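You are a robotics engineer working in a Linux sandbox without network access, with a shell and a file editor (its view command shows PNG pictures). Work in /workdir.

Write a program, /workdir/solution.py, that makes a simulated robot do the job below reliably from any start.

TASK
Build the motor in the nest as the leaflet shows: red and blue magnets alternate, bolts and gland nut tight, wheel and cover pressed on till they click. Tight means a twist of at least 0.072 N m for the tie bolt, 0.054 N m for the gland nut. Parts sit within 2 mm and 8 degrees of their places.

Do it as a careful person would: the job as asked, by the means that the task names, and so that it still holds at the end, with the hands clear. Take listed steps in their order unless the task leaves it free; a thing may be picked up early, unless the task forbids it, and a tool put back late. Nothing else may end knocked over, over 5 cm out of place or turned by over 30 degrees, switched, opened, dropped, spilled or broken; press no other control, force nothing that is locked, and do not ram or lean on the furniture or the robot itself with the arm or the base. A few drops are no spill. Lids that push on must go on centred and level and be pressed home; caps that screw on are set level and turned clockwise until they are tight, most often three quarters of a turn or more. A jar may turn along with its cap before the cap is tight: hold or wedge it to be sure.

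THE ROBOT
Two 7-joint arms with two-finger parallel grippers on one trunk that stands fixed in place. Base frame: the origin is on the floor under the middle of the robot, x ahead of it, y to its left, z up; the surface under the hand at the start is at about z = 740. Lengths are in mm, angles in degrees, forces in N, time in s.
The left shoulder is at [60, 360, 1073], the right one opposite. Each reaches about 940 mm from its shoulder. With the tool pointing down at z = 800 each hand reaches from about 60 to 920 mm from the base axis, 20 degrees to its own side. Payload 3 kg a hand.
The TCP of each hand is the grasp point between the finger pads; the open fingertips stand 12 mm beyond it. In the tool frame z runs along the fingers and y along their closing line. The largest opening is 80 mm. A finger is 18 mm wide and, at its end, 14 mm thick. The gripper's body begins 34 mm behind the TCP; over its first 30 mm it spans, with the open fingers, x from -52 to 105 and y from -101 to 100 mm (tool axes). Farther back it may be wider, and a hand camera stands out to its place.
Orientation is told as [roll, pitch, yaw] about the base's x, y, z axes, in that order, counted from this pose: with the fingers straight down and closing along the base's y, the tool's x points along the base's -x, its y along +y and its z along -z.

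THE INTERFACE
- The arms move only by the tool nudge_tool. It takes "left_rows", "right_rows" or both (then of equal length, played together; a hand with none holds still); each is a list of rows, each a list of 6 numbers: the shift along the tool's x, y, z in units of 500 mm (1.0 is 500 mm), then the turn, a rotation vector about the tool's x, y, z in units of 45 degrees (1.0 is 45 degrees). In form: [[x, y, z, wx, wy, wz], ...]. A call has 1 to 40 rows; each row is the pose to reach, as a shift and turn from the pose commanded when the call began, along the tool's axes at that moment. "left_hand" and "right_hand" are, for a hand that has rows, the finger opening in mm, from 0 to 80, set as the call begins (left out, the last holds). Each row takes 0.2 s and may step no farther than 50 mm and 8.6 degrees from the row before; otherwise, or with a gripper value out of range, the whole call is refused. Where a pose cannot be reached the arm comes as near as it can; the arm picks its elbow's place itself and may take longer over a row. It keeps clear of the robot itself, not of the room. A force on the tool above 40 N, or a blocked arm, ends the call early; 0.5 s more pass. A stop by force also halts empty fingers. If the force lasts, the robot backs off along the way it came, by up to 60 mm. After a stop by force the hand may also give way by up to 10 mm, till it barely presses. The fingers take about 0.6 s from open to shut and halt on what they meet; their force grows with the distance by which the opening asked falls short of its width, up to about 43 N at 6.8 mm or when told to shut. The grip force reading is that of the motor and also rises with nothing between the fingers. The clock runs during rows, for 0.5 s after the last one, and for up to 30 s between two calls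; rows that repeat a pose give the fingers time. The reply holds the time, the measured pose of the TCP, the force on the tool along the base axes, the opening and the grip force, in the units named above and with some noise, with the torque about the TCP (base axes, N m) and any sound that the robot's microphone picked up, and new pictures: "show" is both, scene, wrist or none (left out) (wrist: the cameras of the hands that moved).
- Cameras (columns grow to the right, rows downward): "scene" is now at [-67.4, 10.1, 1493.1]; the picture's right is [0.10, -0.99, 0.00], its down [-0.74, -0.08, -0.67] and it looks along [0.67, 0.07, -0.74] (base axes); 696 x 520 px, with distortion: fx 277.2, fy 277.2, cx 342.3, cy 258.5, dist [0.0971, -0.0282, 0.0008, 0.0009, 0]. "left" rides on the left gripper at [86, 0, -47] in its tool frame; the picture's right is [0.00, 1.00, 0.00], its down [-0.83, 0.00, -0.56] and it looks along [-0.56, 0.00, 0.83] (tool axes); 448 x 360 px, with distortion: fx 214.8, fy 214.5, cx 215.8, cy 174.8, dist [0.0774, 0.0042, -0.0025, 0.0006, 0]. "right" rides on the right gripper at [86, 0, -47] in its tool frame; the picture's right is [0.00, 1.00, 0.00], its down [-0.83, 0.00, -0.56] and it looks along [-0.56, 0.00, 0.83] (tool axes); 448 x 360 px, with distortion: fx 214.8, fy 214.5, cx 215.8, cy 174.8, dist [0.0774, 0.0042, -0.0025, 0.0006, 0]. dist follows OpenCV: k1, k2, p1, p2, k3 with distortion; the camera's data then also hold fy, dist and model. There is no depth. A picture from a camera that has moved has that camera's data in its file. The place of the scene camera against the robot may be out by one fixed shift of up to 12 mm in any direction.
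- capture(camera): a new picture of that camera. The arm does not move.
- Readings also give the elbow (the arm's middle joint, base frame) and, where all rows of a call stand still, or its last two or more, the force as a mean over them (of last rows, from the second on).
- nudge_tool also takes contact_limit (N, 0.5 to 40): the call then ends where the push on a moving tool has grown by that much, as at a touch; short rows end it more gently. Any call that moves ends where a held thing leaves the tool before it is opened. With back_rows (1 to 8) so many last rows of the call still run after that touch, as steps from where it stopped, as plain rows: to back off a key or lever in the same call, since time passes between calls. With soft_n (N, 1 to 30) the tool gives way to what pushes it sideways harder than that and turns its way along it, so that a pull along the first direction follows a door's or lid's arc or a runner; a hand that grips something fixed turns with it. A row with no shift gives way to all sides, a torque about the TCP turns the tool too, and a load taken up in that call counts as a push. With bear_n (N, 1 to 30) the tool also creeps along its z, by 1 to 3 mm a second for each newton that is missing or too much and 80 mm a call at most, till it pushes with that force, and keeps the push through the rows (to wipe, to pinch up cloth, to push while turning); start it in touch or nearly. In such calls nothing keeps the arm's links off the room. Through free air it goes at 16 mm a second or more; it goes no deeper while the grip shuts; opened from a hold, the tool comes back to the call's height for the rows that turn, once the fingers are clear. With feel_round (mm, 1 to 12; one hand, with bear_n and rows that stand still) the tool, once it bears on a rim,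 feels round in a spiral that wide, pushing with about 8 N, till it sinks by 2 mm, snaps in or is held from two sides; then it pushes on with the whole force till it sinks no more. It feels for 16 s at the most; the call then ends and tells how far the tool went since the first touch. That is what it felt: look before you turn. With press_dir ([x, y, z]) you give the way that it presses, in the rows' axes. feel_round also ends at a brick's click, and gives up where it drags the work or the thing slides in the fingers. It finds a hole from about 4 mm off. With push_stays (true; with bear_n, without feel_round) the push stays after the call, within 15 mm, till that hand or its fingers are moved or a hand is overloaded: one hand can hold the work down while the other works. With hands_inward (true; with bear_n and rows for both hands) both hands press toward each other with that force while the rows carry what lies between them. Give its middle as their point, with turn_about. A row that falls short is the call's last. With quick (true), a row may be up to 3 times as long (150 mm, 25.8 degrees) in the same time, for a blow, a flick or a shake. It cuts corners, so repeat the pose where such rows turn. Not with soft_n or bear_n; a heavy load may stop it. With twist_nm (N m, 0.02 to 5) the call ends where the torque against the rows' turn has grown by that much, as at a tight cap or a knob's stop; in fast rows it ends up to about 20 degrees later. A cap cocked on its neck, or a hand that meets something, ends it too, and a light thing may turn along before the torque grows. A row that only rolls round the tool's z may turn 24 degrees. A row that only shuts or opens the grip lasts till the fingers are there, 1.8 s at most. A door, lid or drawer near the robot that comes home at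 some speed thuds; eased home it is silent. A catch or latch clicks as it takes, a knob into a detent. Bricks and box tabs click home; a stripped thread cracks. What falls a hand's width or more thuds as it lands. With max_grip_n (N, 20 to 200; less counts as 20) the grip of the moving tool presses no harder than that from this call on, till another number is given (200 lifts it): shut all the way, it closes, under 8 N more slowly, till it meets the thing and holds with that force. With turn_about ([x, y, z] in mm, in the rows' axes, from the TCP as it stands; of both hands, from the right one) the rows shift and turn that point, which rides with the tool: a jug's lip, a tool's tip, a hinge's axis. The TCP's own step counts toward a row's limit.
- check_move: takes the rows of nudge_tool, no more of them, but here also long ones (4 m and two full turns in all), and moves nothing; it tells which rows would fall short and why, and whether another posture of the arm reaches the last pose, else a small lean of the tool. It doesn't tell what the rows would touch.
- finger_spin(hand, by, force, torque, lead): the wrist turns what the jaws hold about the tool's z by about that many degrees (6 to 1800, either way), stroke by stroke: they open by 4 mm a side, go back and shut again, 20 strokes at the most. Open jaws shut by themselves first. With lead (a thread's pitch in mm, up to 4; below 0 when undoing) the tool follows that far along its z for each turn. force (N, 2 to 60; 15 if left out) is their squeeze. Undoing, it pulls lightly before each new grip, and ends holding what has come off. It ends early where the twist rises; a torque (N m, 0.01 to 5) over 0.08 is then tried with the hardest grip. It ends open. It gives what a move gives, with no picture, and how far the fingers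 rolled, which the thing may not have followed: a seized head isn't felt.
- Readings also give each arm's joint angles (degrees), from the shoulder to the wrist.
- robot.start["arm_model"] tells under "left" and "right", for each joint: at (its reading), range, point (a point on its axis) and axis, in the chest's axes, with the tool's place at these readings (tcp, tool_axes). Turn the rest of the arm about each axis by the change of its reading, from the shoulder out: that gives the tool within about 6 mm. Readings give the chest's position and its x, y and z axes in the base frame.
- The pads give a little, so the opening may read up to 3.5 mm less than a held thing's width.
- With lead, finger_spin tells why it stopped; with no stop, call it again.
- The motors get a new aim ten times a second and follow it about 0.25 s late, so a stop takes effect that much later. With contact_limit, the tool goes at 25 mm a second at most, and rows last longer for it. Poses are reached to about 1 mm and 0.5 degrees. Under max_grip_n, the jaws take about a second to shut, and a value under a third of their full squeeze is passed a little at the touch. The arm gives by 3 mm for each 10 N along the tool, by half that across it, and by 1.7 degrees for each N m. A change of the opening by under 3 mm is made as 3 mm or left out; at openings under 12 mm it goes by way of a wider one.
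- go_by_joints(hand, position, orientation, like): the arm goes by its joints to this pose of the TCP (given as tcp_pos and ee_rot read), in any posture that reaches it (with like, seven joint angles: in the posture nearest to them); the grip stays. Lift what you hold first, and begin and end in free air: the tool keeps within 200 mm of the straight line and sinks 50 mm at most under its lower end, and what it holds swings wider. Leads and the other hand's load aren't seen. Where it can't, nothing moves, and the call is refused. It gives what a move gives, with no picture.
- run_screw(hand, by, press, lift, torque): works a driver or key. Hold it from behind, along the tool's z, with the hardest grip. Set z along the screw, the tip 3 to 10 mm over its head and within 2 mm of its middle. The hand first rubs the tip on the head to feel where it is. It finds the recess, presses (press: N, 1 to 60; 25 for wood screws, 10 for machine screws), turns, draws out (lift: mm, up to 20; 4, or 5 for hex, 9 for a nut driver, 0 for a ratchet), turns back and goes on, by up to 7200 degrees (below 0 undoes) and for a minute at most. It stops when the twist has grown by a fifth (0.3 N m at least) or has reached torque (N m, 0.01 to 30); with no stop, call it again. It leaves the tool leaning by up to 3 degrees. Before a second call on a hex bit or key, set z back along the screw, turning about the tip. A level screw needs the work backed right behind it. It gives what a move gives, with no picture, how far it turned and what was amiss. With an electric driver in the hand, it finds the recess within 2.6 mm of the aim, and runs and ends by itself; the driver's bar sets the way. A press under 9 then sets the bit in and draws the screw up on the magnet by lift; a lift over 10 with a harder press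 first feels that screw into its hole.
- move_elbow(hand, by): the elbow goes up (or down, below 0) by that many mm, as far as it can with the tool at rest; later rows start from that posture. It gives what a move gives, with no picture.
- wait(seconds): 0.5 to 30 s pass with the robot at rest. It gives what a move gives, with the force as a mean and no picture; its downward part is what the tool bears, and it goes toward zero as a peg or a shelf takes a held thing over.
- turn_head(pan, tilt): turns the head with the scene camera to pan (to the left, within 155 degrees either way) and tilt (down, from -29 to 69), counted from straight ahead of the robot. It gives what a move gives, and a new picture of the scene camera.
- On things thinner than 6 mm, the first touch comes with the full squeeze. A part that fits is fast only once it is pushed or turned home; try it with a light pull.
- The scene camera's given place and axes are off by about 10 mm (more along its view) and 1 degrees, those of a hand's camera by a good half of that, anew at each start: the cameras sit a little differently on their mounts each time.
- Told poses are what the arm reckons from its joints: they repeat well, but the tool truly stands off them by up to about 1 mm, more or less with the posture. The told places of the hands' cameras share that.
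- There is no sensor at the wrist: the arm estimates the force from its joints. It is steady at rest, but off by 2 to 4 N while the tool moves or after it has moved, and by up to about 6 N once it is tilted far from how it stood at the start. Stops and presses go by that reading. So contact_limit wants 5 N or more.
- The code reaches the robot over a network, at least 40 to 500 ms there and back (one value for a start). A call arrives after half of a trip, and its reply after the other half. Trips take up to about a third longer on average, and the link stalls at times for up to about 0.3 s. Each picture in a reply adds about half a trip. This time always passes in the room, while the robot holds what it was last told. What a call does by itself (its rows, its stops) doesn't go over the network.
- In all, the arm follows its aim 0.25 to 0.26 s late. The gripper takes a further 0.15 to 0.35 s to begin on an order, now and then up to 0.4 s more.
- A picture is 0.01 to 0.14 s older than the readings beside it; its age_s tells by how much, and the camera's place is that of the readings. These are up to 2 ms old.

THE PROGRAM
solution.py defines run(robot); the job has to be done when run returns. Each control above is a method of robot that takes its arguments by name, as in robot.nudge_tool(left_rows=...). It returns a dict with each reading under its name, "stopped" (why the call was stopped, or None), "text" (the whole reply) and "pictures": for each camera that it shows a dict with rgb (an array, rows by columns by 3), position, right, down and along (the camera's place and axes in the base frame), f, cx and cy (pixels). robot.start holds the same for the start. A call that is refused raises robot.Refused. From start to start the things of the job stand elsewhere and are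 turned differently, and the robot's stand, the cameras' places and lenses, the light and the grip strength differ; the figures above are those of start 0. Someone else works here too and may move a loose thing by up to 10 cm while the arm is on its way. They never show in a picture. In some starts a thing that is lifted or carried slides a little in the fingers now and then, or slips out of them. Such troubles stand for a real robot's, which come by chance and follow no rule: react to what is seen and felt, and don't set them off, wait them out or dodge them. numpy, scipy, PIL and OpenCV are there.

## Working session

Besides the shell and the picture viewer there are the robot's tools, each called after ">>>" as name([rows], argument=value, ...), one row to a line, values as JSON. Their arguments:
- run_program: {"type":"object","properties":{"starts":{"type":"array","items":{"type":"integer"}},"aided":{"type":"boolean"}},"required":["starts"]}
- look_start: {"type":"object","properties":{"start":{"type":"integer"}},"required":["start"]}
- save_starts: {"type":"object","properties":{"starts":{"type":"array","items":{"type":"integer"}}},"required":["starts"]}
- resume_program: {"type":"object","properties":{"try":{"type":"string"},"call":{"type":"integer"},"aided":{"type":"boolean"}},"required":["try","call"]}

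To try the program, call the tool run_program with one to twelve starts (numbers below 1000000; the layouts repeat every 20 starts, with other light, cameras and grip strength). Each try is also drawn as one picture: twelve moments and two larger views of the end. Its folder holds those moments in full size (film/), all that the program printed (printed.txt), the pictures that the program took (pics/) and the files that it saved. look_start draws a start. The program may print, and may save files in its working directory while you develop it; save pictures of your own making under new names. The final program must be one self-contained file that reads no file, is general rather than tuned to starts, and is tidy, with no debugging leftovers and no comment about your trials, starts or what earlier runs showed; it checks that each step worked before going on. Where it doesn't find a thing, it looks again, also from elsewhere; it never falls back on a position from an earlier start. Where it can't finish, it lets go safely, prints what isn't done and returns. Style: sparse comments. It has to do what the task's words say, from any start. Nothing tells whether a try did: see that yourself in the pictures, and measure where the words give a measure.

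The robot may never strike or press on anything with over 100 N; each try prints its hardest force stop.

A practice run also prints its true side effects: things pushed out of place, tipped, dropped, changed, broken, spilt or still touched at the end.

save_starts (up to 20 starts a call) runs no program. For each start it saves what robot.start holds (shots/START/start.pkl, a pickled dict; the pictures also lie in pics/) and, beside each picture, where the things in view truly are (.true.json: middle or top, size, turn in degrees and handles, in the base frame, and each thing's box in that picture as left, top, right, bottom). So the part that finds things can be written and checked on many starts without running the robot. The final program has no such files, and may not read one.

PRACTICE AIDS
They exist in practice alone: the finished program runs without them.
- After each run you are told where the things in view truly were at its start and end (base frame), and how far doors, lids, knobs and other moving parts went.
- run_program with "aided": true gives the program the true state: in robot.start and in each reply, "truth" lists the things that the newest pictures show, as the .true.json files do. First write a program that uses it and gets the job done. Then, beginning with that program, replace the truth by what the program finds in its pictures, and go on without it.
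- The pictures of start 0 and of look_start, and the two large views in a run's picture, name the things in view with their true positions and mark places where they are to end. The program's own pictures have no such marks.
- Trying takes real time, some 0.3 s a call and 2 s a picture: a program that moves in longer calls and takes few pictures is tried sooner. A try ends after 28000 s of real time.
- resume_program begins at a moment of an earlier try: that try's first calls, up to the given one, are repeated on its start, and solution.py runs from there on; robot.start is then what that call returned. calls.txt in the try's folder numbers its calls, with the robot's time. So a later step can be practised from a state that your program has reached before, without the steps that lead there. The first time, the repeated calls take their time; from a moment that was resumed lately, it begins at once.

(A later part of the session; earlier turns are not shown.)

```bash
cd /workdir/dev; cat v1_geom.py v2_parts.py
```

```text
"""Builds the brushless motor in its nest, following the leaflet's steps."""
import functools
import itertools

import cv2
import numpy as np
from scipy import ndimage
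from scipy.optimize import least_squares, linear_sum_assignment
from scipy.spatial.transform import Rotation


# ---------------------------------------------------------------- poses

def pose(x=0.0, y=0.0, z=0.0, yaw=0.0, roll=0.0, pitch=0.0):
    T = np.eye(4)
    T[:3, :3] = Rotation.from_euler("xyz", [roll, pitch, yaw], degrees=True).as_matrix()
    T[:3, 3] = x, y, z
    return T


def twist(v):
    """Pose from a shift and a rotation vector in degrees."""
    T = np.eye(4)
    T[:3, :3] = Rotation.from_rotvec(v[3:6], degrees=True).as_matrix()
    T[:3, 3] = v[:3]
    return T


def untwist(T):
    return np.r_[T[:3, 3], Rotation.from_matrix(T[:3, :3]).as_rotvec(degrees=True)]


def inv(T):
    out = np.eye(4)
    out[:3, :3] = T[:3, :3].T
    out[:3, 3] = -T[:3, :3].T @ T[:3, 3]
    return out


def apply(T, points):
    return np.asarray(points, float) @ T[:3, :3].T + T[:3, 3]


def shifted(T, x=0.0, y=0.0, z=0.0):
    out = T.copy()
    out[:3, 3] += x, y, z
    return out


def wrap(angle, period=360.0):
    return (angle + period / 2) % period - period / 2


def unit(v):
    return v / (np.linalg.norm(v, axis=-1, keepdims=True) + 1e-9)


def spread(poses, points):
    """The points as each of the poses carries them."""
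    poses = np.asarray(poses)
    return points @ poses[:, :3, :3].transpose(0, 2, 1) + poses[:, None, :3, 3]


def about(point, turn):
    """A turn (rotation vector, degrees) about a point."""
    return twist(np.r_[point, turn]) @ pose(*-np.asarray(point))


def yaw_of(T):
    return np.degrees(np.arctan2(T[..., 1, 0] - T[..., 0, 1], T[..., 0, 0] + T[..., 1, 1]))


def tilt_of(T):
    return np.degrees(np.arccos(np.clip(T[..., 2, 2], -1, 1)))


def apart(A, B):
    return float(np.hypot(*(A[:2, 3] - B[:2, 3])))


DOWN = np.diag([-1.0, 1.0, -1.0, 1.0])
UP = np.array([0.0, 0.0, 1.0])


# ---------------------------------------------------------------- shapes

class Disc:
    def __init__(self, r, x=0.0, y=0.0):
        self.r, self.c = r, np.array([x, y], float)
        a = np.arange(20) * np.pi / 10
        self.p = self.c + r * np.c_[np.cos(a), np.sin(a)]

    def outside(self, q):
        return np.hypot(q[..., 0] - self.c[0], q[..., 1] - self.c[1]) - self.r

    def rim(self, step):
        n = 4 * max(3, int(np.pi * self.r / step / 2))
        a = (np.arange(n) + 0.5) * 2 * np.pi / n
        out = np.c_[np.cos(a), np.sin(a)]
        return self.c + self.r * out, out

    def sides(self, eye):
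        d = eye[:2] - self.c
        if np.hypot(*d) < 1.2 * self.r:
            return np.zeros((0, 2)), np.zeros((0, 2))
        a = np.arctan2(d[1], d[0]) + np.arccos(self.r / np.hypot(*d)) * np.array([-1, 1])
        out = np.c_[np.cos(a), np.sin(a)]
        return self.c + self.r * out, out


class Poly:
    """Convex outline, corners given anticlockwise."""

    def __init__(self, corners):
        self.p = np.array(corners, float)
        self.d = np.roll(self.p, -1, 0) - self.p
        self.n = np.c_[self.d[:, 1], -self.d[:, 0]] / np.linalg.norm(self.d, axis=1)[:, None]
        self.h = (self.n * self.p).sum(1)
        self.c = self.p.mean(0)
        self.r = np.linalg.norm(self.p - self.c, axis=1).max()

    def outside(self, q):
        return (q[..., :2] @ self.n.T - self.h).max(-1)

    def rim(self, step):
        points, out = [], []
        for p, d, n in zip(self.p, self.d, self.n):
            length = np.hypot(*d)
            k = max(1, int((length - 1.5) / step))
            along = 0.5 + (np.arange(k) - (k - 1) / 2) * step / length
            points.append(p + along[:, None] * d)
            out.append(np.tile(n, (k, 1)))
        return np.vstack(points), np.vstack(out)

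    def sides(self, eye):
        front = self.n @ eye[:2] > self.h
        edge = front != np.roll(front, 1)
        out = self.n + np.roll(self.n, 1, 0)
        return self.p[edge], (out / np.linalg.norm(out, axis=1)[:, None])[edge]


def box(a, b, x=0.0, y=0.0, cut=0.0):
    """Rectangle of half sizes a, b, its corners cut by that much."""
    if not cut:
        return Poly([(x + a, y - b), (x + a, y + b), (x - a, y + b), (x - a, y - b)])
    quarter = [(a, b - cut), (a - cut, b)]
    half = quarter + [(-u, v) for u, v in quarter[::-1]]
    return Poly(np.array(half + [(-u, -v) for u, v in half]) + (x, y))


def hull(points):
    return Poly(cv2.convexHull(np.round(points[:, :2], 1).astype(np.float32))[:, 0])


class Slab:
    """An upright prism. show: its edges worth matching (top, sides, bottom, holes' rims above and under)."""

    def __init__(self, outline, z0, z1, show="", holes=()):
        self.outline, self.z0, self.z1, self.show = outline, z0, z1, show
        self.holes = [h if isinstance(h, tuple) else (h, z0 - 1, z1 + 1) for h in holes]
        self.points = np.array([(x, y, z) for z in (z0, z1) for x, y in outline.p])

    def distance(self, q):
        return np.maximum(self.outline.outside(q), np.maximum(self.z0 - q[..., 2], q[..., 2] - self.z1))

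    def hides(self, points, eye, grow):
        ray = eye - points + 1e-6
        offset, flat = points[:, :2] - self.outline.c, (ray[:, :2] ** 2).sum(1)
        middle = -(offset * ray[:, :2]).sum(1) / flat
        half = np.sqrt(np.maximum(middle ** 2 - ((offset ** 2).sum(1) - (self.outline.r + grow) ** 2) / flat, 0))
        levels = (np.array([self.z0 + 0.1, self.z1 - 0.1]) - points[:, 2:]) / ray[:, 2:]
        near = np.maximum(np.maximum(levels.min(1), middle - half), 0.003)
        far = np.minimum(np.minimum(levels.max(1), middle + half), 1.0)
        hidden = far > near
        if hidden.any():
            t = near[hidden, None] + (far - near)[hidden, None] * np.linspace(0.01, 0.99, 11)
            q = points[hidden, None] + t[..., None] * ray[hidden, None]
            inside = self.outline.outside(q) < grow
            for hole, low, high in self.holes:
                inside &= ~((hole.outside(q) < -grow) & (q[..., 2] >= low) & (q[..., 2] <= high))
            hidden[hidden] = inside.any(1)
        return hidden


class Shape:
    """A thing made of slabs, with further marks (outline, z) on its faces."""

    def __init__(self, *slabs, marks=(), step=1.2):
        self.slabs, self.step = slabs, step
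        rims = list(marks)
        for s in slabs:
            rims += [(s.outline, z) for key, z in (("t", s.z1), ("b", s.z0)) if key in s.show]
            rims += [(h[0], z) for key, z in (("h", s.z1), ("u", s.z0)) if key in s.show for h in s.holes
                     if h[1] < z < h[2]]
        self.rims = []
        for outline, z in rims:
            p, out = outline.rim(step)
            zero = np.zeros(len(p))
            self.rims.append((np.c_[p, zero + z], np.c_[-out[:, 1], out[:, 0], zero], np.c_[out, zero]))
        self.points = np.vstack([s.points for s in slabs])
        self.height = self.points[:, 2].max()
        self.middle = (self.points.min(0) + self.points.max(0)) / 2
        self.radius = np.linalg.norm(self.points - self.middle, axis=1).max()

    def distance(self, q):
        return np.min([s.distance(q) for s in self.slabs], 0)

    @functools.lru_cache(None)
    def skin(self, step):
        """Points on the surface, about that far apart."""
        points = []
        for s in self.slabs:
            rim = s.outline.rim(step)[0]
            rim = np.vstack([rim, s.outline.p]) if isinstance(s.outline, Poly) else rim
            face = lattice(s.outline.r, step)[:, :2] + s.outline.c
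            face = face[s.outline.outside(face) < -1]
            points += [(*p, z) for z in np.linspace(s.z0, s.z1, int((s.z1 - s.z0) / step) + 2) for p in rim]
            points += [(*p, z) for z in (s.z0, s.z1) for p in face]
        points = np.array(points)
        return points[self.distance(points) > -0.5]

    def hides(self, points, eye, grow):
        return np.any([s.hides(points, eye, grow) for s in self.slabs], 0)

    def edges(self, eye):
        """Points, tangents, outward normals and curve numbers of the edges seen from eye."""
        curves = list(self.rims)
        for s in self.slabs:
            if "s" in s.show:
                p, out = s.outline.sides(eye)
                z = np.arange(s.z0 + 1, s.z1 - 0.5, 1.5 * self.step)
                n = len(p) * len(z)
                curves.append((np.c_[np.repeat(p, len(z), 0), np.tile(z, len(p))], np.tile([0, 0, 1.0], (n, 1)),
                               np.c_[np.repeat(out, len(z), 0), np.zeros(n)]))
        ids = np.concatenate([np.full(len(c[0]), i) for i, c in enumerate(curves)])
        P, T, N = (np.vstack([c[k] for c in curves]) for k in range(3))
        seen = ~self.hides(P, eye, -0.25)
        return P[seen], T[seen], N[seen], ids[seen]


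# ---------------------------------------------------------------- pictures

class View:
    """One picture; told is the camera's pose as reported, camera the corrected one."""

    def __init__(self, picture, fix=np.eye(4), shift=0.0):
        self.rgb = picture["rgb"]
        self.image = self.rgb.astype(np.float32)
        self.f = np.array([picture["f"], picture.get("fy", picture["f"])])
        self.c = np.array([picture["cx"], picture["cy"]])
        self.dist = np.array(picture.get("dist", np.zeros(5)), float)
        self.told = np.eye(4)
        axes = np.array([picture["right"], picture["down"], picture["along"]]).T
        self.told[:3, :3] = Rotation.from_matrix(axes).as_matrix()
        self.told[:3, 3] = np.add(picture["position"], shift)
        self.camera, self.blockers = self.told @ fix, []
        self.size = np.array(self.rgb.shape[1::-1])
        self._fields = {}
        grey = self.image.mean(2)
        soft = np.log(cv2.GaussianBlur(self.image, (0, 0), 0.7) + 4)
        self.tint = soft[..., ::2] - soft[..., 1:2]
        self.noise = max(0.4, 1.48 * np.median(np.abs(cv2.Laplacian(grey, cv2.CV_32F))) / 3.0)

    def correct(self, fix, shift):
        self.told = shifted(self.told, *shift)
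        self.camera, self.blockers = self.told @ fix, [(shape, shifted(T, *shift)) for shape, T in self.blockers]

    def pixels(self, q):
        """Pixels of points given in the camera's frame."""
        depth = np.maximum(q[..., 2], 1e-3)
        x, y = np.clip(q[..., 0] / depth, -1.9, 1.9), np.clip(q[..., 1] / depth, -1.9, 1.9)
        k1, k2, p1, p2, k3 = self.dist
        r2 = np.minimum(x * x + y * y, 2.6)
        g = 1 + r2 * (k1 + r2 * (k2 + r2 * k3))
        return np.stack([x * g + 2 * p1 * x * y + p2 * (r2 + 2 * x * x),
                         y * g + p1 * (r2 + 2 * y * y) + 2 * p2 * x * y], -1) * self.f + self.c

    def project(self, points):
        return self.pixels(apply(inv(self.camera), points))

    def colours(self, points, others, image):
        """What the image holds at those of the points that show."""
        uv = self.project(points)
        return sample(image, uv[self.within(uv) & unhidden(points, self.camera[:3, 3], (*others, *self.blockers))])

    def on_level(self, uv, z):
        K = np.array([[self.f[0], 0, self.c[0]], [0, self.f[1], self.c[1]], [0, 0, 1]])
        n = cv2.undistortPoints(np.asarray(uv, float).reshape(-1, 1, 2), K, self.dist).reshape(-1, 2)
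        rays = np.c_[n, np.ones(len(n))] @ self.camera[:3, :3].T
        return self.camera[:3, 3] + rays * (z - self.camera[2, 3]) / np.minimum(rays[:, 2:], -1e-3)

    def within(self, uv, border=3):
        return ((uv >= border) & (uv <= self.size - 1 - border)).all(-1)

    def outline(self, things, grow=0):
        """Mask of the pixels that these (shape, pose) cover, grown by that many pixels."""
        mask = np.zeros(self.rgb.shape[:2], np.uint8)
        for shape, T in things:
            for slab in shape.slabs:
                q = apply(inv(self.camera) @ T, np.vstack([slab.points, (slab.points + np.roll(slab.points, 1, 0)) / 2]))
                if (q[:, 2] > 5).sum() > 2:
                    uv = np.round(8 * self.pixels(q[q[:, 2] > 5])).astype(np.int32)
                    cv2.fillConvexPoly(mask, cv2.convexHull(uv), 1, shift=3)
        brush = np.ones((2 * abs(grow) + 1,) * 2, np.uint8)
        return (cv2.dilate if grow > 0 else cv2.erode)(mask, brush) > 0

    def field(self, blur):
        """Edge strength by direction, as a vector at twice the edge's angle, of length below 1."""
        if blur not in self._fields:
            soft = cv2.GaussianBlur(self.image, (0, 0), blur)
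            gx, gy = (cv2.Sobel(soft, cv2.CV_32F, *d, ksize=3) / 8 for d in ((1, 0), (0, 1)))
            xx, yy, xy = (gx * gx).mean(2), (gy * gy).mean(2), (gx * gy).mean(2)
            level = (0.03 * soft.mean(2) + 1.0) / np.hypot(blur, 1.0) + 0.7 * self.noise / blur ** 2
            self._fields[blur] = np.dstack([xx - yy, 2 * xy]) / (xx + yy + level ** 2)[..., None]
        return self._fields[blur]


def sample(image, uv):
    n = uv.size // 2
    flat = np.zeros((n // 256 + 1, 256, 2), np.float32)
    flat.reshape(-1, 2)[:n] = uv.reshape(-1, 2)
    out = cv2.remap(image, flat, None, cv2.INTER_LINEAR, borderMode=cv2.BORDER_REPLICATE)
    return out.reshape(-1, *image.shape[2:])[:n].reshape(uv.shape[:-1] + image.shape[2:])


def unhidden(points, eye, things):
    """Which points none of the things (shape, pose) hides from the eye."""
    seen = np.ones(len(points), bool)
    for shape, T in things:
        back = inv(T)
        q, e = apply(back, points), apply(back, eye)
        near = np.linalg.norm(np.cross(shape.middle - e, unit(q - e)), axis=1) < shape.radius + 1
        if near.any():
            seen[near] &= ~shape.hides(q[near], e, 0.6)
    return seen


def visible_edges(view, shape, Q, others):
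    """The edges that show with the shape at Q (camera frame): points, outward normals, curves, pixels, pixel normals."""
    P, T, N, ids = shape.edges(inv(Q)[:3, 3])
    uv = view.pixels(apply(Q, P))
    d = view.pixels(apply(Q, P + 0.1 * T)) - uv
    n = np.c_[d[:, 1], -d[:, 0]] / (np.linalg.norm(d, axis=1)[:, None] + 1e-9)
    keep = view.within(uv) & unhidden(apply(view.camera @ Q, P), view.camera[:3, 3], (*others, *view.blockers))
    return P[keep], N[keep], ids[keep], uv[keep], n[keep]


def nearest_edges(view, uv, n, window):
    """Offset along n to the best edge within the window, and a weight from its contrast."""
    steps = np.arange(-window - 1.5, window + 1.51, 0.5)
    t = np.c_[-n[:, 1], n[:, 0]]
    line = uv[:, None] + steps[None, :, None] * n[:, None]
    profile = sum(sample(view.image, line + k * t[:, None]) for k in (-1.2, -0.4, 0.4, 1.2)) / 4
    slope = (profile[:, 4:] + 2 * profile[:, 3:-1] - 2 * profile[:, 1:-3] - profile[:, :-4]) / 4
    g = np.sqrt((slope ** 2).mean(2))
    at = steps[3:-3]
    mid = g[:, 1:-1]
    peaks = np.where((mid >= g[:, :-2]) & (mid >= g[:, 2:]), mid, 0)
    k = (np.sqrt(peaks) * np.exp(-0.5 * (at / (0.7 * window)) ** 2)).argmax(1)
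    i = np.arange(len(k))
    a, b, c = g[i, k], g[i, k + 1], g[i, k + 2]
    offset = at[k] + 0.25 * (a - c) / np.minimum(a - 2 * b + c, -1e-6)
    level = 0.035 * profile.mean((1, 2)) + 0.8 * view.noise + 0.5
    strength = peaks[i, k] ** 2
    return np.clip(offset, -window - 1, window + 1), strength / (strength + level ** 2)


class Fit:
    def __init__(self, x, score, count):
        self.x, self.score, self.count, self.pose = x, score, count, None


def refine(views, shape, place, x0, sigma, others=(), windows=(4, 3, 2, 1.5, 1.5), start=None, slack=0.3):
    """Fits the numbers x, where place(x, view) is the shape's pose in the camera's frame, to the pictures' edges.

    x0 and sigma are the prior; each curve may also grow or shrink by about slack mm."""
    x0, sigma = np.array(x0, float), np.array(sigma, float)
    x = x0.copy() if start is None else np.array(start, float)
    m, curves = len(x), len(shape.rims) + len(shape.slabs)
    grown = np.zeros(curves)
    prior = np.r_[1 / sigma ** 2, np.full(curves, 1 / slack ** 2)]
    for window in windows:
        rows = []
        for view in views:
            Q = place(x, view)
            P, N, ids, _, n = visible_edges(view, shape, Q, others)
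            if len(P) < 4:
                continue
            P = P + N * grown[ids, None]
            uv = view.pixels(apply(Q, P))
            J = np.zeros((len(P), m + curves))
            for k in range(m):
                moved = view.pixels(apply(place(x + 0.01 * np.eye(m)[k], view), P))
                J[:, k] = ((moved - uv) * n).sum(1) / 0.01
            J[np.arange(len(P)), m + ids] = ((view.pixels(apply(Q, P + 0.01 * N)) - uv) * n).sum(1) / 0.01
            rows.append((J, *nearest_edges(view, uv, n, window)))
        if not rows:
            return Fit(x, 0.0, 0)
        J, r, w = (np.concatenate(c) for c in zip(*rows))
        step = np.zeros(m + curves)
        for scale in (0.6, 0.4, 0.3):
            weight = w / (1 + ((r - J @ step) / (scale * window)) ** 2) ** 2
            H = J.T @ (J * weight[:, None]) + np.diag(prior)
            step = np.linalg.solve(H, J.T @ (weight * r) - prior * np.r_[x - x0, grown])
        x, grown = x + step[:m], grown + step[m:]
    score = float(np.mean(w * np.exp(-0.5 * ((r - J @ step) / 0.7) ** 2)))
    return Fit(x, score, len(r))


def lattice(span, step, heights=(0.0,)):
    g = np.arange(-int(span / step), int(span / step) + 1) * step
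    return np.array([(x, y, z) for x in g for y in g for z in heights], float)


def scan(views, shape, poses, shifts, others=(), blur=1.2, most=140):
    """For each pose the shift at which the shape's edges match the pictures best: [(score, pose)], best first."""
    found = []
    for T in poses:
        total, weight = 0.0, 1e-6
        for view in views:
            back = inv(view.camera)
            P, _, _, _, n = visible_edges(view, shape, back @ T, others)
            if len(P) < 12:
                continue
            pick = np.linspace(0, len(P) - 1, min(most, len(P))).astype(int)
            uv = view.pixels(apply(back @ T, P[pick])[None] + (shifts @ back[:3, :3].T)[:, None])
            along = np.c_[n[pick, 0] ** 2 - n[pick, 1] ** 2, 2 * n[pick, 0] * n[pick, 1]]
            total = total + len(P) * ((sample(view.field(blur), uv) * along).sum(-1) * view.within(uv, 1)).mean(1)
            weight += len(P)
        found.append((float(np.max(total) / weight), shifted(T, *shifts[np.argmax(total)])))
    return sorted(found, key=lambda f: -f[0])


def settle(views, shape, T, sigma, others=(), **options):
    """The shape's pose near T as the pictures show it; sigma is the doubt in shift and turn about its middle."""
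    middle = apply(T, shape.middle)

    def moved(x):
        return shifted(about(middle, x[3:]) @ T, *x[:3])

    fit = refine(views, shape, lambda x, view: inv(view.camera) @ moved(x), np.zeros(6), sigma, others, **options)
    fit.pose = moved(fit.x)
    return fit


# ---------------------------------------------------------------- the kit (mm; z = 0 is a thing's underside)

def corners(d):
    return [(d, d), (-d, d), (-d, -d), (d, -d)]


BOLT_HOLES = corners(23.5)
SLOTS = [(11.8, 0.0), (0.0, 11.8), (-11.8, 0.0), (0.0, -11.8)]

NEST = Shape(Slab(box(61, 61), 0, 6, "t"),
             Slab(box(42.5, 42.5, cut=6), 6, 40, "ts", [(Disc(19.5), 36.2, 41), Disc(5.3)]),
             *(Slab(box(*((4.6, 6.5, s * 35, t * 20.7) if k else (6.5, 4.6, t * 20.7, s * 35))), 40, 45)
               for k in (0, 1) for s in (-1, 1) for t in (-1, 1)),
             marks=[(Disc(19.5), 40), (Disc(5.3), 36.2)], step=2.0)
FLANGE = Shape(Slab(box(30, 30, cut=3), 3, 10, "ts", [(Disc(13.2), 6, 11), Disc(7)]),
               Slab(Disc(24.7), 10, 13.5, "", [Disc(13.6)]), Slab(Disc(19), 0, 3, "", [Disc(7)]),
               marks=[(Disc(14.2), 13.5), (Disc(7.1), 6), (Disc(24), 13.7), *((Disc(2.2, *c), 10) for c in BOLT_HOLES)])
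SHIELD = Shape(Slab(box(30, 30, cut=3), 0, 12.3, "ts", [Disc(6)]),
               Slab(Disc(23.9), 12.3, 16.2, "th", [Disc(21.6)]),
               *(Slab(Disc(2.6, *c), 12.3, 17) for c in corners(11.3)),
               *(Slab(Disc(1.3, *c), 17, 23.5) for c in corners(11.3)),
               marks=[(Disc(6), 12.5), *((Disc(2.55, *c), 12.3) for c in BOLT_HOLES)])
ROTOR = Shape(Slab(Disc(4.8), 0, 40, "sb"), Slab(Disc(6.5), 40, 43), Slab(Disc(16.4), 43, 76.5, "tsb"),
              Slab(Disc(4.8), 76.5, 107, "ts"), Slab(Disc(2.9), 107, 115, "ts"), step=1.0,
              marks=[(Disc(16.4), 46.3), *((box(6.2, 2.2, x, y) if y else box(2.2, 6.2, x, y), 76.7) for x, y in SLOTS)])
STATOR = Shape(Slab(box(29.7, 29.7, cut=17), 0, 52, "tsbh", [Disc(24.8)]), Slab(Disc(24.8), 4, 44, "", [Disc(17.5)]),
               Slab(box(2, 8, -32), 30, 42), step=1.6)
BEARING = Shape(Slab(Disc(12.8), 0, 8, "tb", [Disc(5)]), marks=[(Disc(10.7), 8), (Disc(6.9), 8), (Disc(4.9), 8)])
RING = Shape(Slab(Disc(16), 0.3, 3, "tb"), Slab(Disc(8), 3, 7.8, "th", [Disc(4.9)]))
WASHER = Shape(Slab(Disc(12), 0, 1.4, "t", [Disc(5.3)]))
MAGNET = Shape(Slab(box(6, 2), 0, 29.5, "ts"), step=0.7)
BOLT = Shape(Slab(Disc(2.15), 0.6, 66, "s"), Slab(Disc(4.4), 66, 70, "tsb"), step=0.7)
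BOLT_HOLE = Shape(Slab(Disc(4), 62, 63, "h", [Disc(2.55)]), step=0.7)
BOARD = Shape(Slab(Disc(20.3), 0, 1.6, "t", [Disc(6.5)]), Slab(box(2.8, 6.2, -16), 1.6, 7.6, "t"),
              marks=[(Disc(3.1, *c), 1.6) for c in corners(11.3)])
WHEEL = Shape(Slab(Disc(12), 0, 9, "tsb"), Slab(Disc(6.5), 9, 10, "h", [Disc(3)]), step=1.0)
COVER = Shape(Slab(Disc(26.6), 0, 21.3, "tsb"), Slab(Disc(25), 21.3, 23), Slab(Disc(7.5), 23, 32, "th", [Disc(4.8)]),
              step=1.6)
NUT = Shape(Slab(Disc(11.8), 0, 11, "sb"), Slab(Disc(11), 11, 15, "th", [Disc(3.8)]), step=1.0)
DRIVER = Shape(Slab(Disc(3), 0, 85, "s"), Slab(Disc(13), 85, 109), Slab(box(4, 5, -24), 95, 109),
               Slab(box(21, 21, cut=3), 109, 221, "s"), step=1.6,
               marks=[(box(5, 1), 221), (box(1, 5), 221)])

# Fixtures in the nest's frame.
TRAY = Shape(Slab(box(22, 110, 80, 298), 0, 8, "t"),
             *(Slab(Disc(r, 80, y), 8, z) for y in (211, 269, 327, 385) for r, z in ((8, 16.8), (4.4, 24))), step=4)
MAGNET_RACK = Shape(Slab(box(16, 72, -50, -170), 0, 16, "t"), step=4)
BOLT_RACK = Shape(Slab(box(14, 72, 105, -145), 0, 46, "t"), step=4)
TOOL_STAND = Shape(Slab(box(35, 95, 100, -350), 0, 70, "t"), step=4)
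ROTOR_STAND = Shape(Slab(box(26, 26, 75, 125, cut=5), 0, 44, "th", [Disc(5.3, 75, 125)]), step=2)
BOARD_STAND = Shape(Slab(Disc(21, -35, -310), 0, 6), Slab(Disc(9, -35, -310), 6, 16.8))
FIXTURES = [NEST, TRAY, MAGNET_RACK, BOLT_RACK, TOOL_STAND, ROTOR_STAND, BOARD_STAND]
NEST_PLATE = Shape(NEST.slabs[0])
PROPS = Shape(Slab(Disc(4, 100, -395), 0, 100), Slab(Disc(17, 100, -395), 90, 198), Slab(box(100, 130, 395, 450), 0, 110), step=50)
WALLS = Shape(Slab(box(900, 50, 0, 705), 0, 900), Slab(box(50, 900, 525, 0), 0, 900), step=50)
LEAFLET = Shape(*(Slab(box(85 - 6.25 * k, 107, 82 + 6.25 * k, y), 0, 19.2 * (k + 1)) for k in range(13) for y in (-107, 107)),
                step=50)


class Hold:
    """Where the jaws can pinch a part: the width there, a point on its axis, how far the TCP stays short of that point,
    the turns of the jaws that suit (None: any) and how far they may sit off the middle. With placing, the part can go
    into the motor from this hold."""

    def __init__(self, width, z, short=0.0, jaws=None, aside=0.0, placing=False, girth=0.0):
        self.width, self.z, self.short, self.jaws, self.aside, self.placing = width, z, short, jaws, aside, placing
        self.girth = max(girth, width)


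class Part:
    """seat and home are poses in the nest's frame; the part looks the same after each period of turn (0: round) and,
    with flips, upside down. Over its seat it meets the motor at the height entry and may be let go below the height
    loose. It is aimed at the part named onto. plug: the middle of its white connector, and its period without that.
    press: the opening with which the fingertips can press it down."""

    def __init__(self, name, shape, seat, entry, loose, holds, period=0, flips=False, home=None, onto=None, plug=None,
                 press=None):
        self.name, self.shape, self.seat, self.entry, self.loose, self.holds = name, shape, seat, entry, loose, holds
        self.period, self.flips, self.home, self.onto, self.plug, self.press = period, flips, home, onto, plug, press
        self.flip, self.slender = pose(z=shape.height, roll=180), shape.height > 2 * holds[0].width
        self.pose, self.lost, self.oriented, self.fitted, self.fast, self.colour = None, False, True, False, False, 0

    @property
    def middle(self):
        return apply(self.pose, self.shape.middle)


def kit():
    square, eight, wide, flat = (0, 90, 180, 270), range(0, 360, 45), (90, 270), (0, 180)

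    def top(*numbers):
        return Hold(*numbers, placing=True)

    def bearing(name, z, entry, loose, short, y, onto):
        return Part(name, BEARING, pose(z=z), entry, loose, [top(25.6, 5.5, short)], 0, True, pose(80, y, 17), onto,
                    press=13 if onto else 0)

    parts = [
        Part("flange", FLANGE, pose(z=37), 6, 4.5, [top(60, 7, 7, square, 20)], 90),
        bearing("front bearing", 44, 7, 6.2, 9, 211, None),
        Part("rotor", ROTOR, pose(z=12), 40, 5, [top(9.6, 94), Hold(32.8, 56), Hold(9.6, 28)], 90),
        *(Part(f"magnet {i + 1}", MAGNET, None, 30, 18, [top(12, 27, 0, wide), Hold(12, 1, 0, wide), Hold(4, 1, 0, flat)],
               180, True, pose(-50, -116 - 36 * i, 4), "rotor") for i in range(4)),
        Part("balance ring", RING, pose(z=88.5), 38.5, 15, [top(32, 2, 5.5), top(16, 6, 9.8)], home=pose(80, 327, 17),
             onto="rotor", press=13),
        Part("stator", STATOR, pose(z=47.5), 80, 3, [top(59.4, 49, 2, eight), Hold(59.4, 8, 6, eight)], 360,
             plug=((-32, 0, 39), 45)),
        bearing("rear bearing", 97, 30, 12, 6, 269, "rotor"),
        Part("washer", WASHER, pose(z=105), 22, 10, [top(24, 1.2, 6)], 0, True, pose(80, 385, 17), "rotor", press=13),
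        Part("shield", SHIELD, pose(z=97.5), 30, 3, [top(60, 9, 6, square, 20)], 90),
        *(Part(f"bolt {i + 1}", BOLT, pose(*c, 47), 63, 24, [Hold(4.4, 56, placing=True, girth=8.8), Hold(4.4, 34), Hold(4.4, 12)],
               home=pose(105, -91 - 36 * i, 4), onto="shield") for i, c in enumerate(BOLT_HOLES)),
        Part("driver", DRIVER, pose(100, -305, 5), 65, 2, [top(42, 199, 0, square), Hold(42, 135, 0, square)], 360,
             home=pose(100, -305, 5)),
        Part("hall board", BOARD, pose(z=114.5), 12.5, 5, [top(40.6, 1.2, 7.5)], 360, home=pose(-35, -310, 17), onto="shield",
             plug=((-16, 0, 5), 90)),
        Part("wheel", WHEEL, pose(z=119), 8, 2.6, [top(24, 6.5, 6.5)], onto="rotor", press=0),
        Part("cover", COVER, pose(z=110), 20, 3.2, [top(53.2, 17, 2)], onto="shield", press=0),
        Part("gland nut", NUT, pose(z=137), 6, 4.6, [top(23.6, 10, 4)], onto="cover"),
    ]
    return {p.name: p for p in parts}
```

```bash
cd /workdir/dev; cat v3_arm.py v4_bench.py
```

```text
# ---------------------------------------------------------------- arms

TABLE = 740.0
MOUNT = pose(85.8, 0, -47.3) @ pose(yaw=90, roll=-34.27)
WRIST_BACK, WRIST_OUT, UPPER_ARM, FOREARM, STRETCH = 207.0, 88.0, 326.6, 392.8, 712.0

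# The hand in the tool's frame.
PALM = Shape(Slab(box(22, 101), -64, -34), Slab(box(11, 20, -41), -64, -34), Slab(box(18, 16, 88), -75, -33),
             Slab(box(25, 8, 47), -80, -58))
CUFF = Shape(Slab(box(32, 103), -105, -64), Slab(box(11, 20, -41), -105, -64), Slab(Disc(50), -265, -105))
HAND_SKIN = np.vstack([PALM.skin(11), CUFF.skin(30)])


@functools.lru_cache(None)
def fingers(gap, grown=0.0):
    steps = ((9, 0, 14.6, 6, 12), (9, 0, 18, -6, 6), (9.5, 4, 21, -14, -6), (10.5, 4, 26, -34, -14))
    return Shape(*(Slab(box(a + grown, (outer - inner) / 2 + grown, 0, side * (gap + inner + outer) / 2), z0, z1 + grown / 2)
                   for side in (-1, 1) for a, inner, outer, z0, z1 in steps))


def hand_at(T, gap):
    return [(shape, T) for shape in (fingers(round(gap), 1.0), PALM, CUFF)]


def heading(T):
    return yaw_of(T @ DOWN)


def lean(T):
    return tilt_of(T @ DOWN)


class Trouble(Exception):
    """A step did not go as it should; it may be tried again."""


class Arm:
    """One arm. Its poses are in the frame that its camera's reported place defines."""

    def __init__(self, robot, side):
        self.robot, self.side = robot, side
        self.sign = 1 if side == "left" else -1
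        start = robot.start
        model = start["arm_model"][side]
        chest, axes = np.array(start["chest position"]), np.array(start["chest axes"])
        self.pivots, self.axes = chest + model["point"] @ axes, model["axis"] @ axes
        self.zero, self.limits, self.shoulder = np.array(model["at"]), np.array(model["range"]).T, self.pivots[0]
        self.end = pose(*chest + model["tcp"] @ axes)
        self.end[:3, :3] = Rotation.from_matrix((model["tool_axes"] @ axes).T).as_matrix()
        self.home = pose(360, self.sign * 380, 1090) @ DOWN
        self.fix, self.shift, self.bias = np.eye(4), np.zeros(3), np.zeros(3)
        self.part = self.grasp = self.hold = None
        self.clicks = 0
        self.read(start)
        self.aim = self.told.copy()
        self.opening = self.gap

    def read(self, reply):
        key = self.side + "_"
        roll, pitch, yaw = reply[key + "ee_rot"]
        self.told = pose(*reply[key + "tcp_pos"], yaw, roll, pitch) @ DOWN
        self.force = np.array(reply[key + "contact_force"], float)
        self.gap, self.joints = reply[key + "finger_gap"], np.array(reply[key + "joint angles"])
        self.reply = reply
        self.clicks += any("heard" in line and ("click" in line or "snap" in line) for line in reply["text"].splitlines())
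        return reply

    @property
    def tool(self):
        return shifted(self.told, *-self.bias)

    @property
    def target(self):
        return shifted(self.aim, *-self.bias)

    @property
    def load(self):
        """The pose of the part in the hand."""
        return self.tool @ inv(self.grasp)

    def chain(self, joints):
        """The tool's pose and the joints' pivots and axes at these angles."""
        turns = Rotation.from_rotvec(self.axes * (joints - self.zero)[:, None], degrees=True).as_matrix()
        T, pivots, axes = np.eye(4), [], []
        for turn, pivot, axis in zip(turns, self.pivots, self.axes):
            pivots.append(apply(T, pivot))
            axes.append(T[:3, :3] @ axis)
            T = T @ np.block([[turn, (pivot - turn @ pivot)[:, None]], [0, 0, 0, 1]])
        return T @ self.end, np.array(pivots), np.array(axes)

    def posture(self, T):
        """Joint angles for this pose with the elbow well up, or None."""
        joints = easy = np.array([-self.sign * self.bearing(T), 10, 0, 115, 0, 60, np.clip(self.swing(T), -190, 100)])
        stiff = 0.002 * np.array([0.3, 0.1, 2.0, 0.1, 0.5, 0.1, 0.02])
        for _ in range(40):
            now, pivots, axes = self.chain(joints)
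            J = np.vstack([np.radians(np.cross(axes, now[:3, 3] - pivots)).T, 4 * axes.T])
            error = np.r_[T[:3, 3] - now[:3, 3], 4 * untwist(T @ inv(now))[3:]]
            step = np.linalg.solve(J.T @ J + np.diag(stiff + 0.02), J.T @ error + stiff * (easy - joints))
            joints = np.clip(joints + step / max(1, np.abs(step).max() / 25), self.limits[0] + 6, self.limits[1] - 6)
            if np.abs(step).max() < 0.3:
                break
        return joints if np.linalg.norm(error) < 3 else None

    def bearing(self, T):
        return np.degrees(np.arctan2(T[..., 1, 3] - self.shoulder[1], T[..., 0, 3] - self.shoulder[0]))

    def swing(self, T):
        """The last joint's angle for this pose, about: it can go from -209 to 119."""
        return wrap(self.sign * (heading(T) - self.bearing(T)) + 45) - 45

    def wrist(self, T):
        axis = T[..., :3, 2]
        centre = T[..., :3, 3] - WRIST_BACK * axis
        back = self.shoulder - centre
        return centre + WRIST_OUT * unit(back - (back * axis).sum(-1, keepdims=True) * axis)

    def stretch(self, T):
        return np.linalg.norm(self.wrist(T) - self.shoulder, axis=-1)

    def bend(self, T):
        """The sixth joint's angle for this pose with the elbow up, about: it can go down to -33."""
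        d, axis = self.wrist(T) - self.shoulder, T[..., :3, 2]
        far, out = np.linalg.norm(d, axis=-1), np.hypot(d[..., 0], d[..., 1])
        forearm = np.arctan2(out, d[..., 2]) + np.arccos(np.clip((FOREARM ** 2 + far ** 2 - UPPER_ARM ** 2) / (2 * FOREARM * far), -1, 1))
        return wrap(np.degrees(np.arctan2((axis * d)[..., :2].sum(-1) / out, axis[..., 2]) - forearm) - 12.1)

    def strain(self, T):
        """How awkward the pose is for this arm; endless where it is out of reach."""
        stretch, swing, across = self.stretch(T), np.abs(self.swing(T) + 45), -self.sign * T[..., 1, 3]
        cost = (0.4 * np.maximum(0, stretch - 690) + 0.004 * stretch + 0.015 * np.abs(self.swing(T))
                + 0.1 * np.maximum(0, swing - 128) + 0.02 * np.maximum(0, across))
        free = (across < 110 + 0.6 * np.maximum(0, T[..., 0, 3] - 430)) & (self.bend(T) > -28)
        return np.where((stretch > 195) & (stretch < STRETCH) & (swing < 152) & free, cost, np.inf)

    def body(self, poses):
        """Points on the hand and under the wrist and forearm."""
        poses = np.asarray(poses)
        wrist = self.wrist(poses)
        back = unit(self.shoulder - wrist)
        side = np.cross(back, UP)
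        under = [wrist + back * b + side * s + UP * (z + 0.25 * b) for b in (0, 50, 100, 150)
                 for s, z in ((-85, -30), (-55, -55), (-25, -65), (0, -65), (25, -65), (55, -55), (85, -30))]
        return np.concatenate([spread(poses, HAND_SKIN), np.stack(under, 1)], 1)

    def drawn_in(self, T, spare=4.0):
        """The pose, moved level toward the shoulder as far as the reach demands."""
        back = unit(np.r_[self.shoulder[:2] - T[:2, 3], 0])
        for _ in range(3):
            T = shifted(T, *back * max(0.0, self.stretch(T) - STRETCH + spare))
        return T

    def leaned(self, T, pivot, spare=6.0):
        """The pose, leaned about the pivot toward the shoulder as far as the reach demands."""
        axis = unit(np.cross(UP, self.shoulder - pivot))
        for angle in np.arange(0, 45, 0.5):
            P = about(pivot, axis * angle) @ T
            if self.stretch(P) < STRETCH - spare:
                break
        return P

    def between(self, A, B, step=40.0, turn=7.5):
        """Poses from A to B, turning the way that the wrist allows."""
        spin = self.sign * (self.swing(B) - self.swing(A)) + self.bearing(B) - self.bearing(A)
        lean_a, lean_b = (untwist(pose(yaw=-heading(T)) @ T @ DOWN)[3:] for T in (A, B))
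        if abs(wrap(spin)) < 12:
            spin = wrap(spin)
        angle = abs(spin) * (1 + np.radians(max(lean(A), lean(B))) / 3) + np.linalg.norm(lean_b - lean_a)
        n = int(max(1, np.ceil(np.linalg.norm(B[:3, 3] - A[:3, 3]) / step), np.ceil(angle / turn)))
        return [pose(*A[:3, 3] + s * (B[:3, 3] - A[:3, 3]), heading(A) + s * spin)
                @ twist(np.r_[0, 0, 0, lean_a + s * (lean_b - lean_a)]) @ DOWN for s in np.arange(1, n + 1) / n]

    def rows(self, poses):
        steps = [untwist(inv(self.aim) @ shifted(T, *self.bias)) for T in poses]
        return [[float(v) for v in np.r_[s[:3] / 500, s[3:] / 45]] for s in steps]

    def reaches(self, *poses):
        """Whether the robot can go through these poses from where it stands."""
        way = [P for A, B in zip((self.target, *poses), poses) for P in self.between(A, B, 250, 50)]
        return "short" not in self.robot.check_move(**{self.side + "_rows": self.rows(way)})["text"]

    def call(self, name, **arguments):
        """A control that leaves the arm where it has come to."""
        reply = self.read(getattr(self.robot, name)(hand=self.side, **arguments))
        self.aim = self.told.copy()
        self.check_hold()
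        return reply

    def play(self, poses, gap=None, rest=0, show=False, **options):
        """Runs through the poses; returns the reason if the arm was stopped on the way."""
        poses = [shifted(T, *self.bias) for T in poses]
        poses += [poses[-1]] * rest
        if gap is not None:
            self.opening = options[self.side + "_hand"] = float(np.clip(gap, 0, 80))
        stopped = None
        while poses and not stopped:
            steps = [untwist(inv(self.aim) @ T) for T in poses[:40]]
            n = next((i for i, s in enumerate(steps) if np.linalg.norm(s[3:]) > 120), len(steps))
            if show and n == len(poses):
                options["show"] = "wrist"
            options[self.side + "_rows"] = [[float(v) for v in np.r_[s[:3] / 500, s[3:] / 45]] for s in steps[:n]]
            stopped = self.read(self.robot.nudge_tool(**options))["stopped"]
            options.pop(self.side + "_hand", None)
            self.aim, poses = poses[n - 1], poses[n:]
            miss = untwist(inv(self.aim) @ self.told)
            if not stopped and (np.linalg.norm(miss[:3]) > 16 or np.linalg.norm(miss[3:]) > 8) and "bear_n" not in options:
                stopped = "fell short"
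        if stopped or "bear_n" in options:
            self.aim = self.told.copy()
        elif rest >= 2 and np.linalg.norm(self.force) < 5 and "contact_limit" not in options:
            self.aim = self.aim @ twist(miss * (0.8, 0.8, 0.8, 0.5, 0.5, 0.5))
        self.check_hold()
        return stopped

    def check_hold(self):
        if self.part and (self.gap < max(1.0, 0.3 * self.hold.width) or "left the tool" in (self.reply["stopped"] or "")):
            part, self.part = self.part, None
            part.pose, part.lost = self.load, True
            raise Trouble(f"the {part.name} slipped out of the {self.side} hand")

    def move(self, T, step=40.0, **options):
        return self.play(self.between(self.target, T, step), **options)

    def swing_to(self, T):
        """Goes to T by the joints, which also puts the elbow up again."""
        goal = shifted(T, *self.bias)
        angles = Rotation.from_matrix((goal @ DOWN)[:3, :3]).as_euler("xyz", degrees=True)
        like = self.posture(T)
        return self.call("go_by_joints", position=goal[:3, 3].tolist(), orientation=angles.tolist(),
                         **({} if like is None else {"like": like.tolist()}))["stopped"]

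    def lift_elbow(self):
        """Brings the elbow up again where it has drifted to a side."""
        pivots = self.chain(self.joints)[1]
        axis, out = unit(pivots[5] - pivots[0]), pivots[3] - pivots[0]
        out -= axis * (out @ axis)
        droop, aim = np.linalg.norm(out) * np.hypot(*axis[:2]) - out[2], self.aim
        if droop > 12 and not self.part:
            self.call("move_elbow", by=float(droop))
            self.aim = aim

    def grip(self, gap, rest=3, **options):
        return self.play([self.target], gap=gap, rest=rest, **options)

    def bear(self, force, rest, **options):
        """Pushes straight down with that force."""
        way = {"press_dir": (-self.aim[2, :3]).tolist()} if lean(self.aim) > 2 else {}
        return self.play([self.target], rest=rest, bear_n=force, **way, **options)

    def view(self):
        """The picture that came with the last reply, or a new one."""
        if self.side not in (self.reply.get("pictures") or {}):
            self.play([self.target], rest=2, show=True)
        view = View(self.reply["pictures"][self.side], self.fix, self.shift)
        view.tool = view.told @ inv(MOUNT)
        view.blockers = [(fingers(round(self.gap), 1.0), view.tool)]
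        self.bias += 0.7 * (self.told[:3, 3] - view.tool[:3, 3] - self.bias)
        return view


# ---------------------------------------------------------------- moving about the bench

class Bench:
    """What is known to stand where, and moves that keep clear of it."""

    def __init__(self, robot):
        self.robot = robot
        self.arms = [Arm(robot, "left"), Arm(robot, "right")]
        self.parts = kit()
        self.nest = self.leaflet = None

    def other(self, arm):
        return self.arms[arm is self.arms[0]]

    def things(self, *without):
        return [(shape, self.nest) for shape in FIXTURES] + [
            (p.shape, p.pose) for p in self.parts.values() if p.pose is not None and p not in without]

    def props(self):
        return [(PROPS, self.nest), (LEAFLET, self.nest @ pose(180) if self.leaflet is None else self.leaflet)]

    def around(self, point, *without):
        return [(shape, T) for shape, T in self.things(*without) if shape.distance(apply(inv(T), point)) < 130]

    def goal(self, part):
        """Where the part belongs, judged from the part that it goes onto."""
        T = self.nest @ part.seat
        if part.onto:
            base = self.parts[part.onto]
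            seat = self.nest @ base.seat
            turn = yaw_of(inv(seat) @ base.pose)
            B = base.pose @ pose(yaw=-turn + (wrap(turn, base.period) if base.period else 0))
            T = shifted(B, z=seat[2, 3] - B[2, 3]) @ inv(base.seat) @ part.seat
        return T

    def rise(self, points, side, above, *without):
        """How far each set of points has to rise to clear all things by these margins."""
        x, y, z = np.moveaxis(points, -1, 0)
        need = TABLE + above - z
        low, high = points.min((0, 1)), points.max((0, 1))
        for shape, T in self.things(*without) + self.props() + [(WALLS, self.nest)]:
            for slab in shape.slabs:
                corners = apply(T, slab.points)
                a, b = corners.min(0) - side, corners.max(0) + (side, side, above)
                if (b < low).any() or (a[:2] > high[:2]).any():
                    continue
                near = (z < b[2]) & (x > a[0]) & (x < b[0]) & (y > a[1]) & (y < b[1])
                if near.any():
                    near[near] = hull(corners).outside(points[near]) < side
                    need[near] = np.maximum(need[near], b[2] - z[near])
        return need.max(-1)

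    def bulk(self, arm, poses, gap):
        """Points on the hand, its fingers and its load at these poses."""
        points = [fingers(round(gap)).skin(8)]
        if arm.part:
            points.append(apply(inv(arm.grasp), arm.part.shape.skin(8)))
        return np.concatenate([arm.body(poses), spread(poses, np.vstack(points))], 1)

    def route(self, arm, T, gap):
        """Rows that go up, across and down to T; a load is carried no higher than it must be."""
        A = arm.target
        line = np.array([A] + arm.between(A, T, 10.0, 2.5))
        floor = 25 if arm.part or apart(A, T) < 130 else 135
        poses, z = line, line[:, 2, 3].copy()
        if arm.part and apart(A, T) > 60:
            z[1:-1] = z.min()
        along = np.linspace(0, max(apart(A, T), 4.0 * len(line)), len(line))
        fall = np.maximum(0, np.abs(along[:, None] - along) - 20)
        for _ in range(3):
            poses = np.array([arm.drawn_in(shifted(P, z=h - P[2, 3]), 0) for P, h in zip(line, z)])
            points = self.bulk(arm, poses, gap)
            need = np.maximum(self.rise(points, 12, 14), TABLE + floor - points[..., 2].min(1))
            if arm.part:
                need = np.maximum(need, self.rise(spread(poses @ inv(arm.grasp), arm.part.shape.points), 28, 20))
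            z = ((z + np.maximum(need, 0))[None] - fall).max(1)
            z = np.minimum(np.maximum.accumulate(z), np.maximum.accumulate(z[::-1])[::-1])
            if need.max() < 1:
                break
        if z.max() > max(TABLE + 480, A[2, 3] + 1):
            raise Trouble(f"the {arm.side} hand has no free way")
        poses = [arm.drawn_in(shifted(P, z=h - P[2, 3]), 0) for P, h in zip(line, z)]
        step = 30.0 if arm.part else 45.0
        rows = arm.between(A, poses[0], step / 2) + poses[:1] if z[0] > A[2, 3] + 1 else [A]
        for P, following in zip(poses, poses[1:] + [None]):
            jump = following is not None and untwist(inv(rows[-1]) @ following)
            if following is None or np.linalg.norm(jump[:3]) > step or np.linalg.norm(jump[3:]) > 7.7:
                rows += arm.between(rows[-1], P, 48.0, 8.4)
        return rows + (poses[-1:] * 2 + arm.between(poses[-1], T, step / 2) if z[-1] > T[2, 3] + 1 else [T])

    def travel(self, arm, T, gap=None, **options):
        arm.lift_elbow()
        rows = self.route(arm, T, max(arm.gap, gap or 0))
        if gap is not None and gap > arm.opening + 1:
            rows = self.clear_first(arm, rows, gap)
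        stopped = arm.play(rows, gap=gap, **options)
        if stopped:
            raise Trouble(f"the {arm.side} arm was stopped on its way ({stopped})")

    def clear_first(self, arm, rows, gap):
        """Plays the rows up to where the fingers have room to open that far, and returns the rest."""
        tight = self.rise(spread([arm.target] + rows, fingers(round(gap)).skin(8)), 4, 4) > 0
        n = min(int(np.argmin(tight)), len(rows) - 1)
        if n:
            arm.play(rows[:n])
        return rows[n:]

    def stand_back(self):
        for arm in self.arms:
            arm.move(shifted(arm.target, z=max(0, 1085 - arm.target[2, 3])), gap=80)
            arm.swing_to(arm.home)

    def send_home(self, arm):
        if np.abs(untwist(inv(arm.home) @ arm.tool)).max() > 20:
            if arm.target[2, 3] < 1040:
                self.travel(arm, arm.drawn_in(pose(*arm.target[:2, 3], 1060, heading(arm.target)) @ DOWN, 15))
            arm.swing_to(arm.home)

    def look(self, arm, T, gap=None):
        self.travel(arm, T, gap, rest=3, show=True)
        return arm.view()

    def viewpoint(self, arm, point, facing, height=115.0, slant=22.0, *without):
        """A free pose in reach from which the camera sees the point from about that direction and height."""
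        poses, costs, things = [], [], self.around(point, *without)
        for turn, extra, less in itertools.product((0, 25, -25, 50, -50, 90, -90), (0, 25, 55, 100, 160), (0, 16)):
            h = height + extra
            ahead = MOUNT[0, 3] - h * np.tan(np.radians(slant - less))
            T = arm.leaned(pose(*point, facing + turn) @ pose(ahead, 0, h + MOUNT[2, 3]) @ DOWN, point)
            poses.append(T)
            costs.append(0.6 * abs(turn) + 0.4 * extra + 0.5 * less + 0.3 * lean(T) + 0.5 * arm.strain(T))
        costs = np.where(self.rise(self.bulk(arm, poses, 80), 15, 16) > 0, np.inf, costs)
        order = [i for i in np.argsort(costs) if np.isfinite(costs[i])]
        if not order:
            raise Trouble(f"the {arm.side} hand cannot get a view")
        open_ones = (i for i in order if unhidden(np.array([point]), (poses[i] @ MOUNT)[:3, 3], things)[0])
        return poses[next(open_ones, order[0])]

    def sideways(self, arm, T):
        """The direction square to the pose's that leaves the wrist most room."""
        return heading(T) - arm.sign * 90 * np.sign(arm.swing(T) + 45)
```

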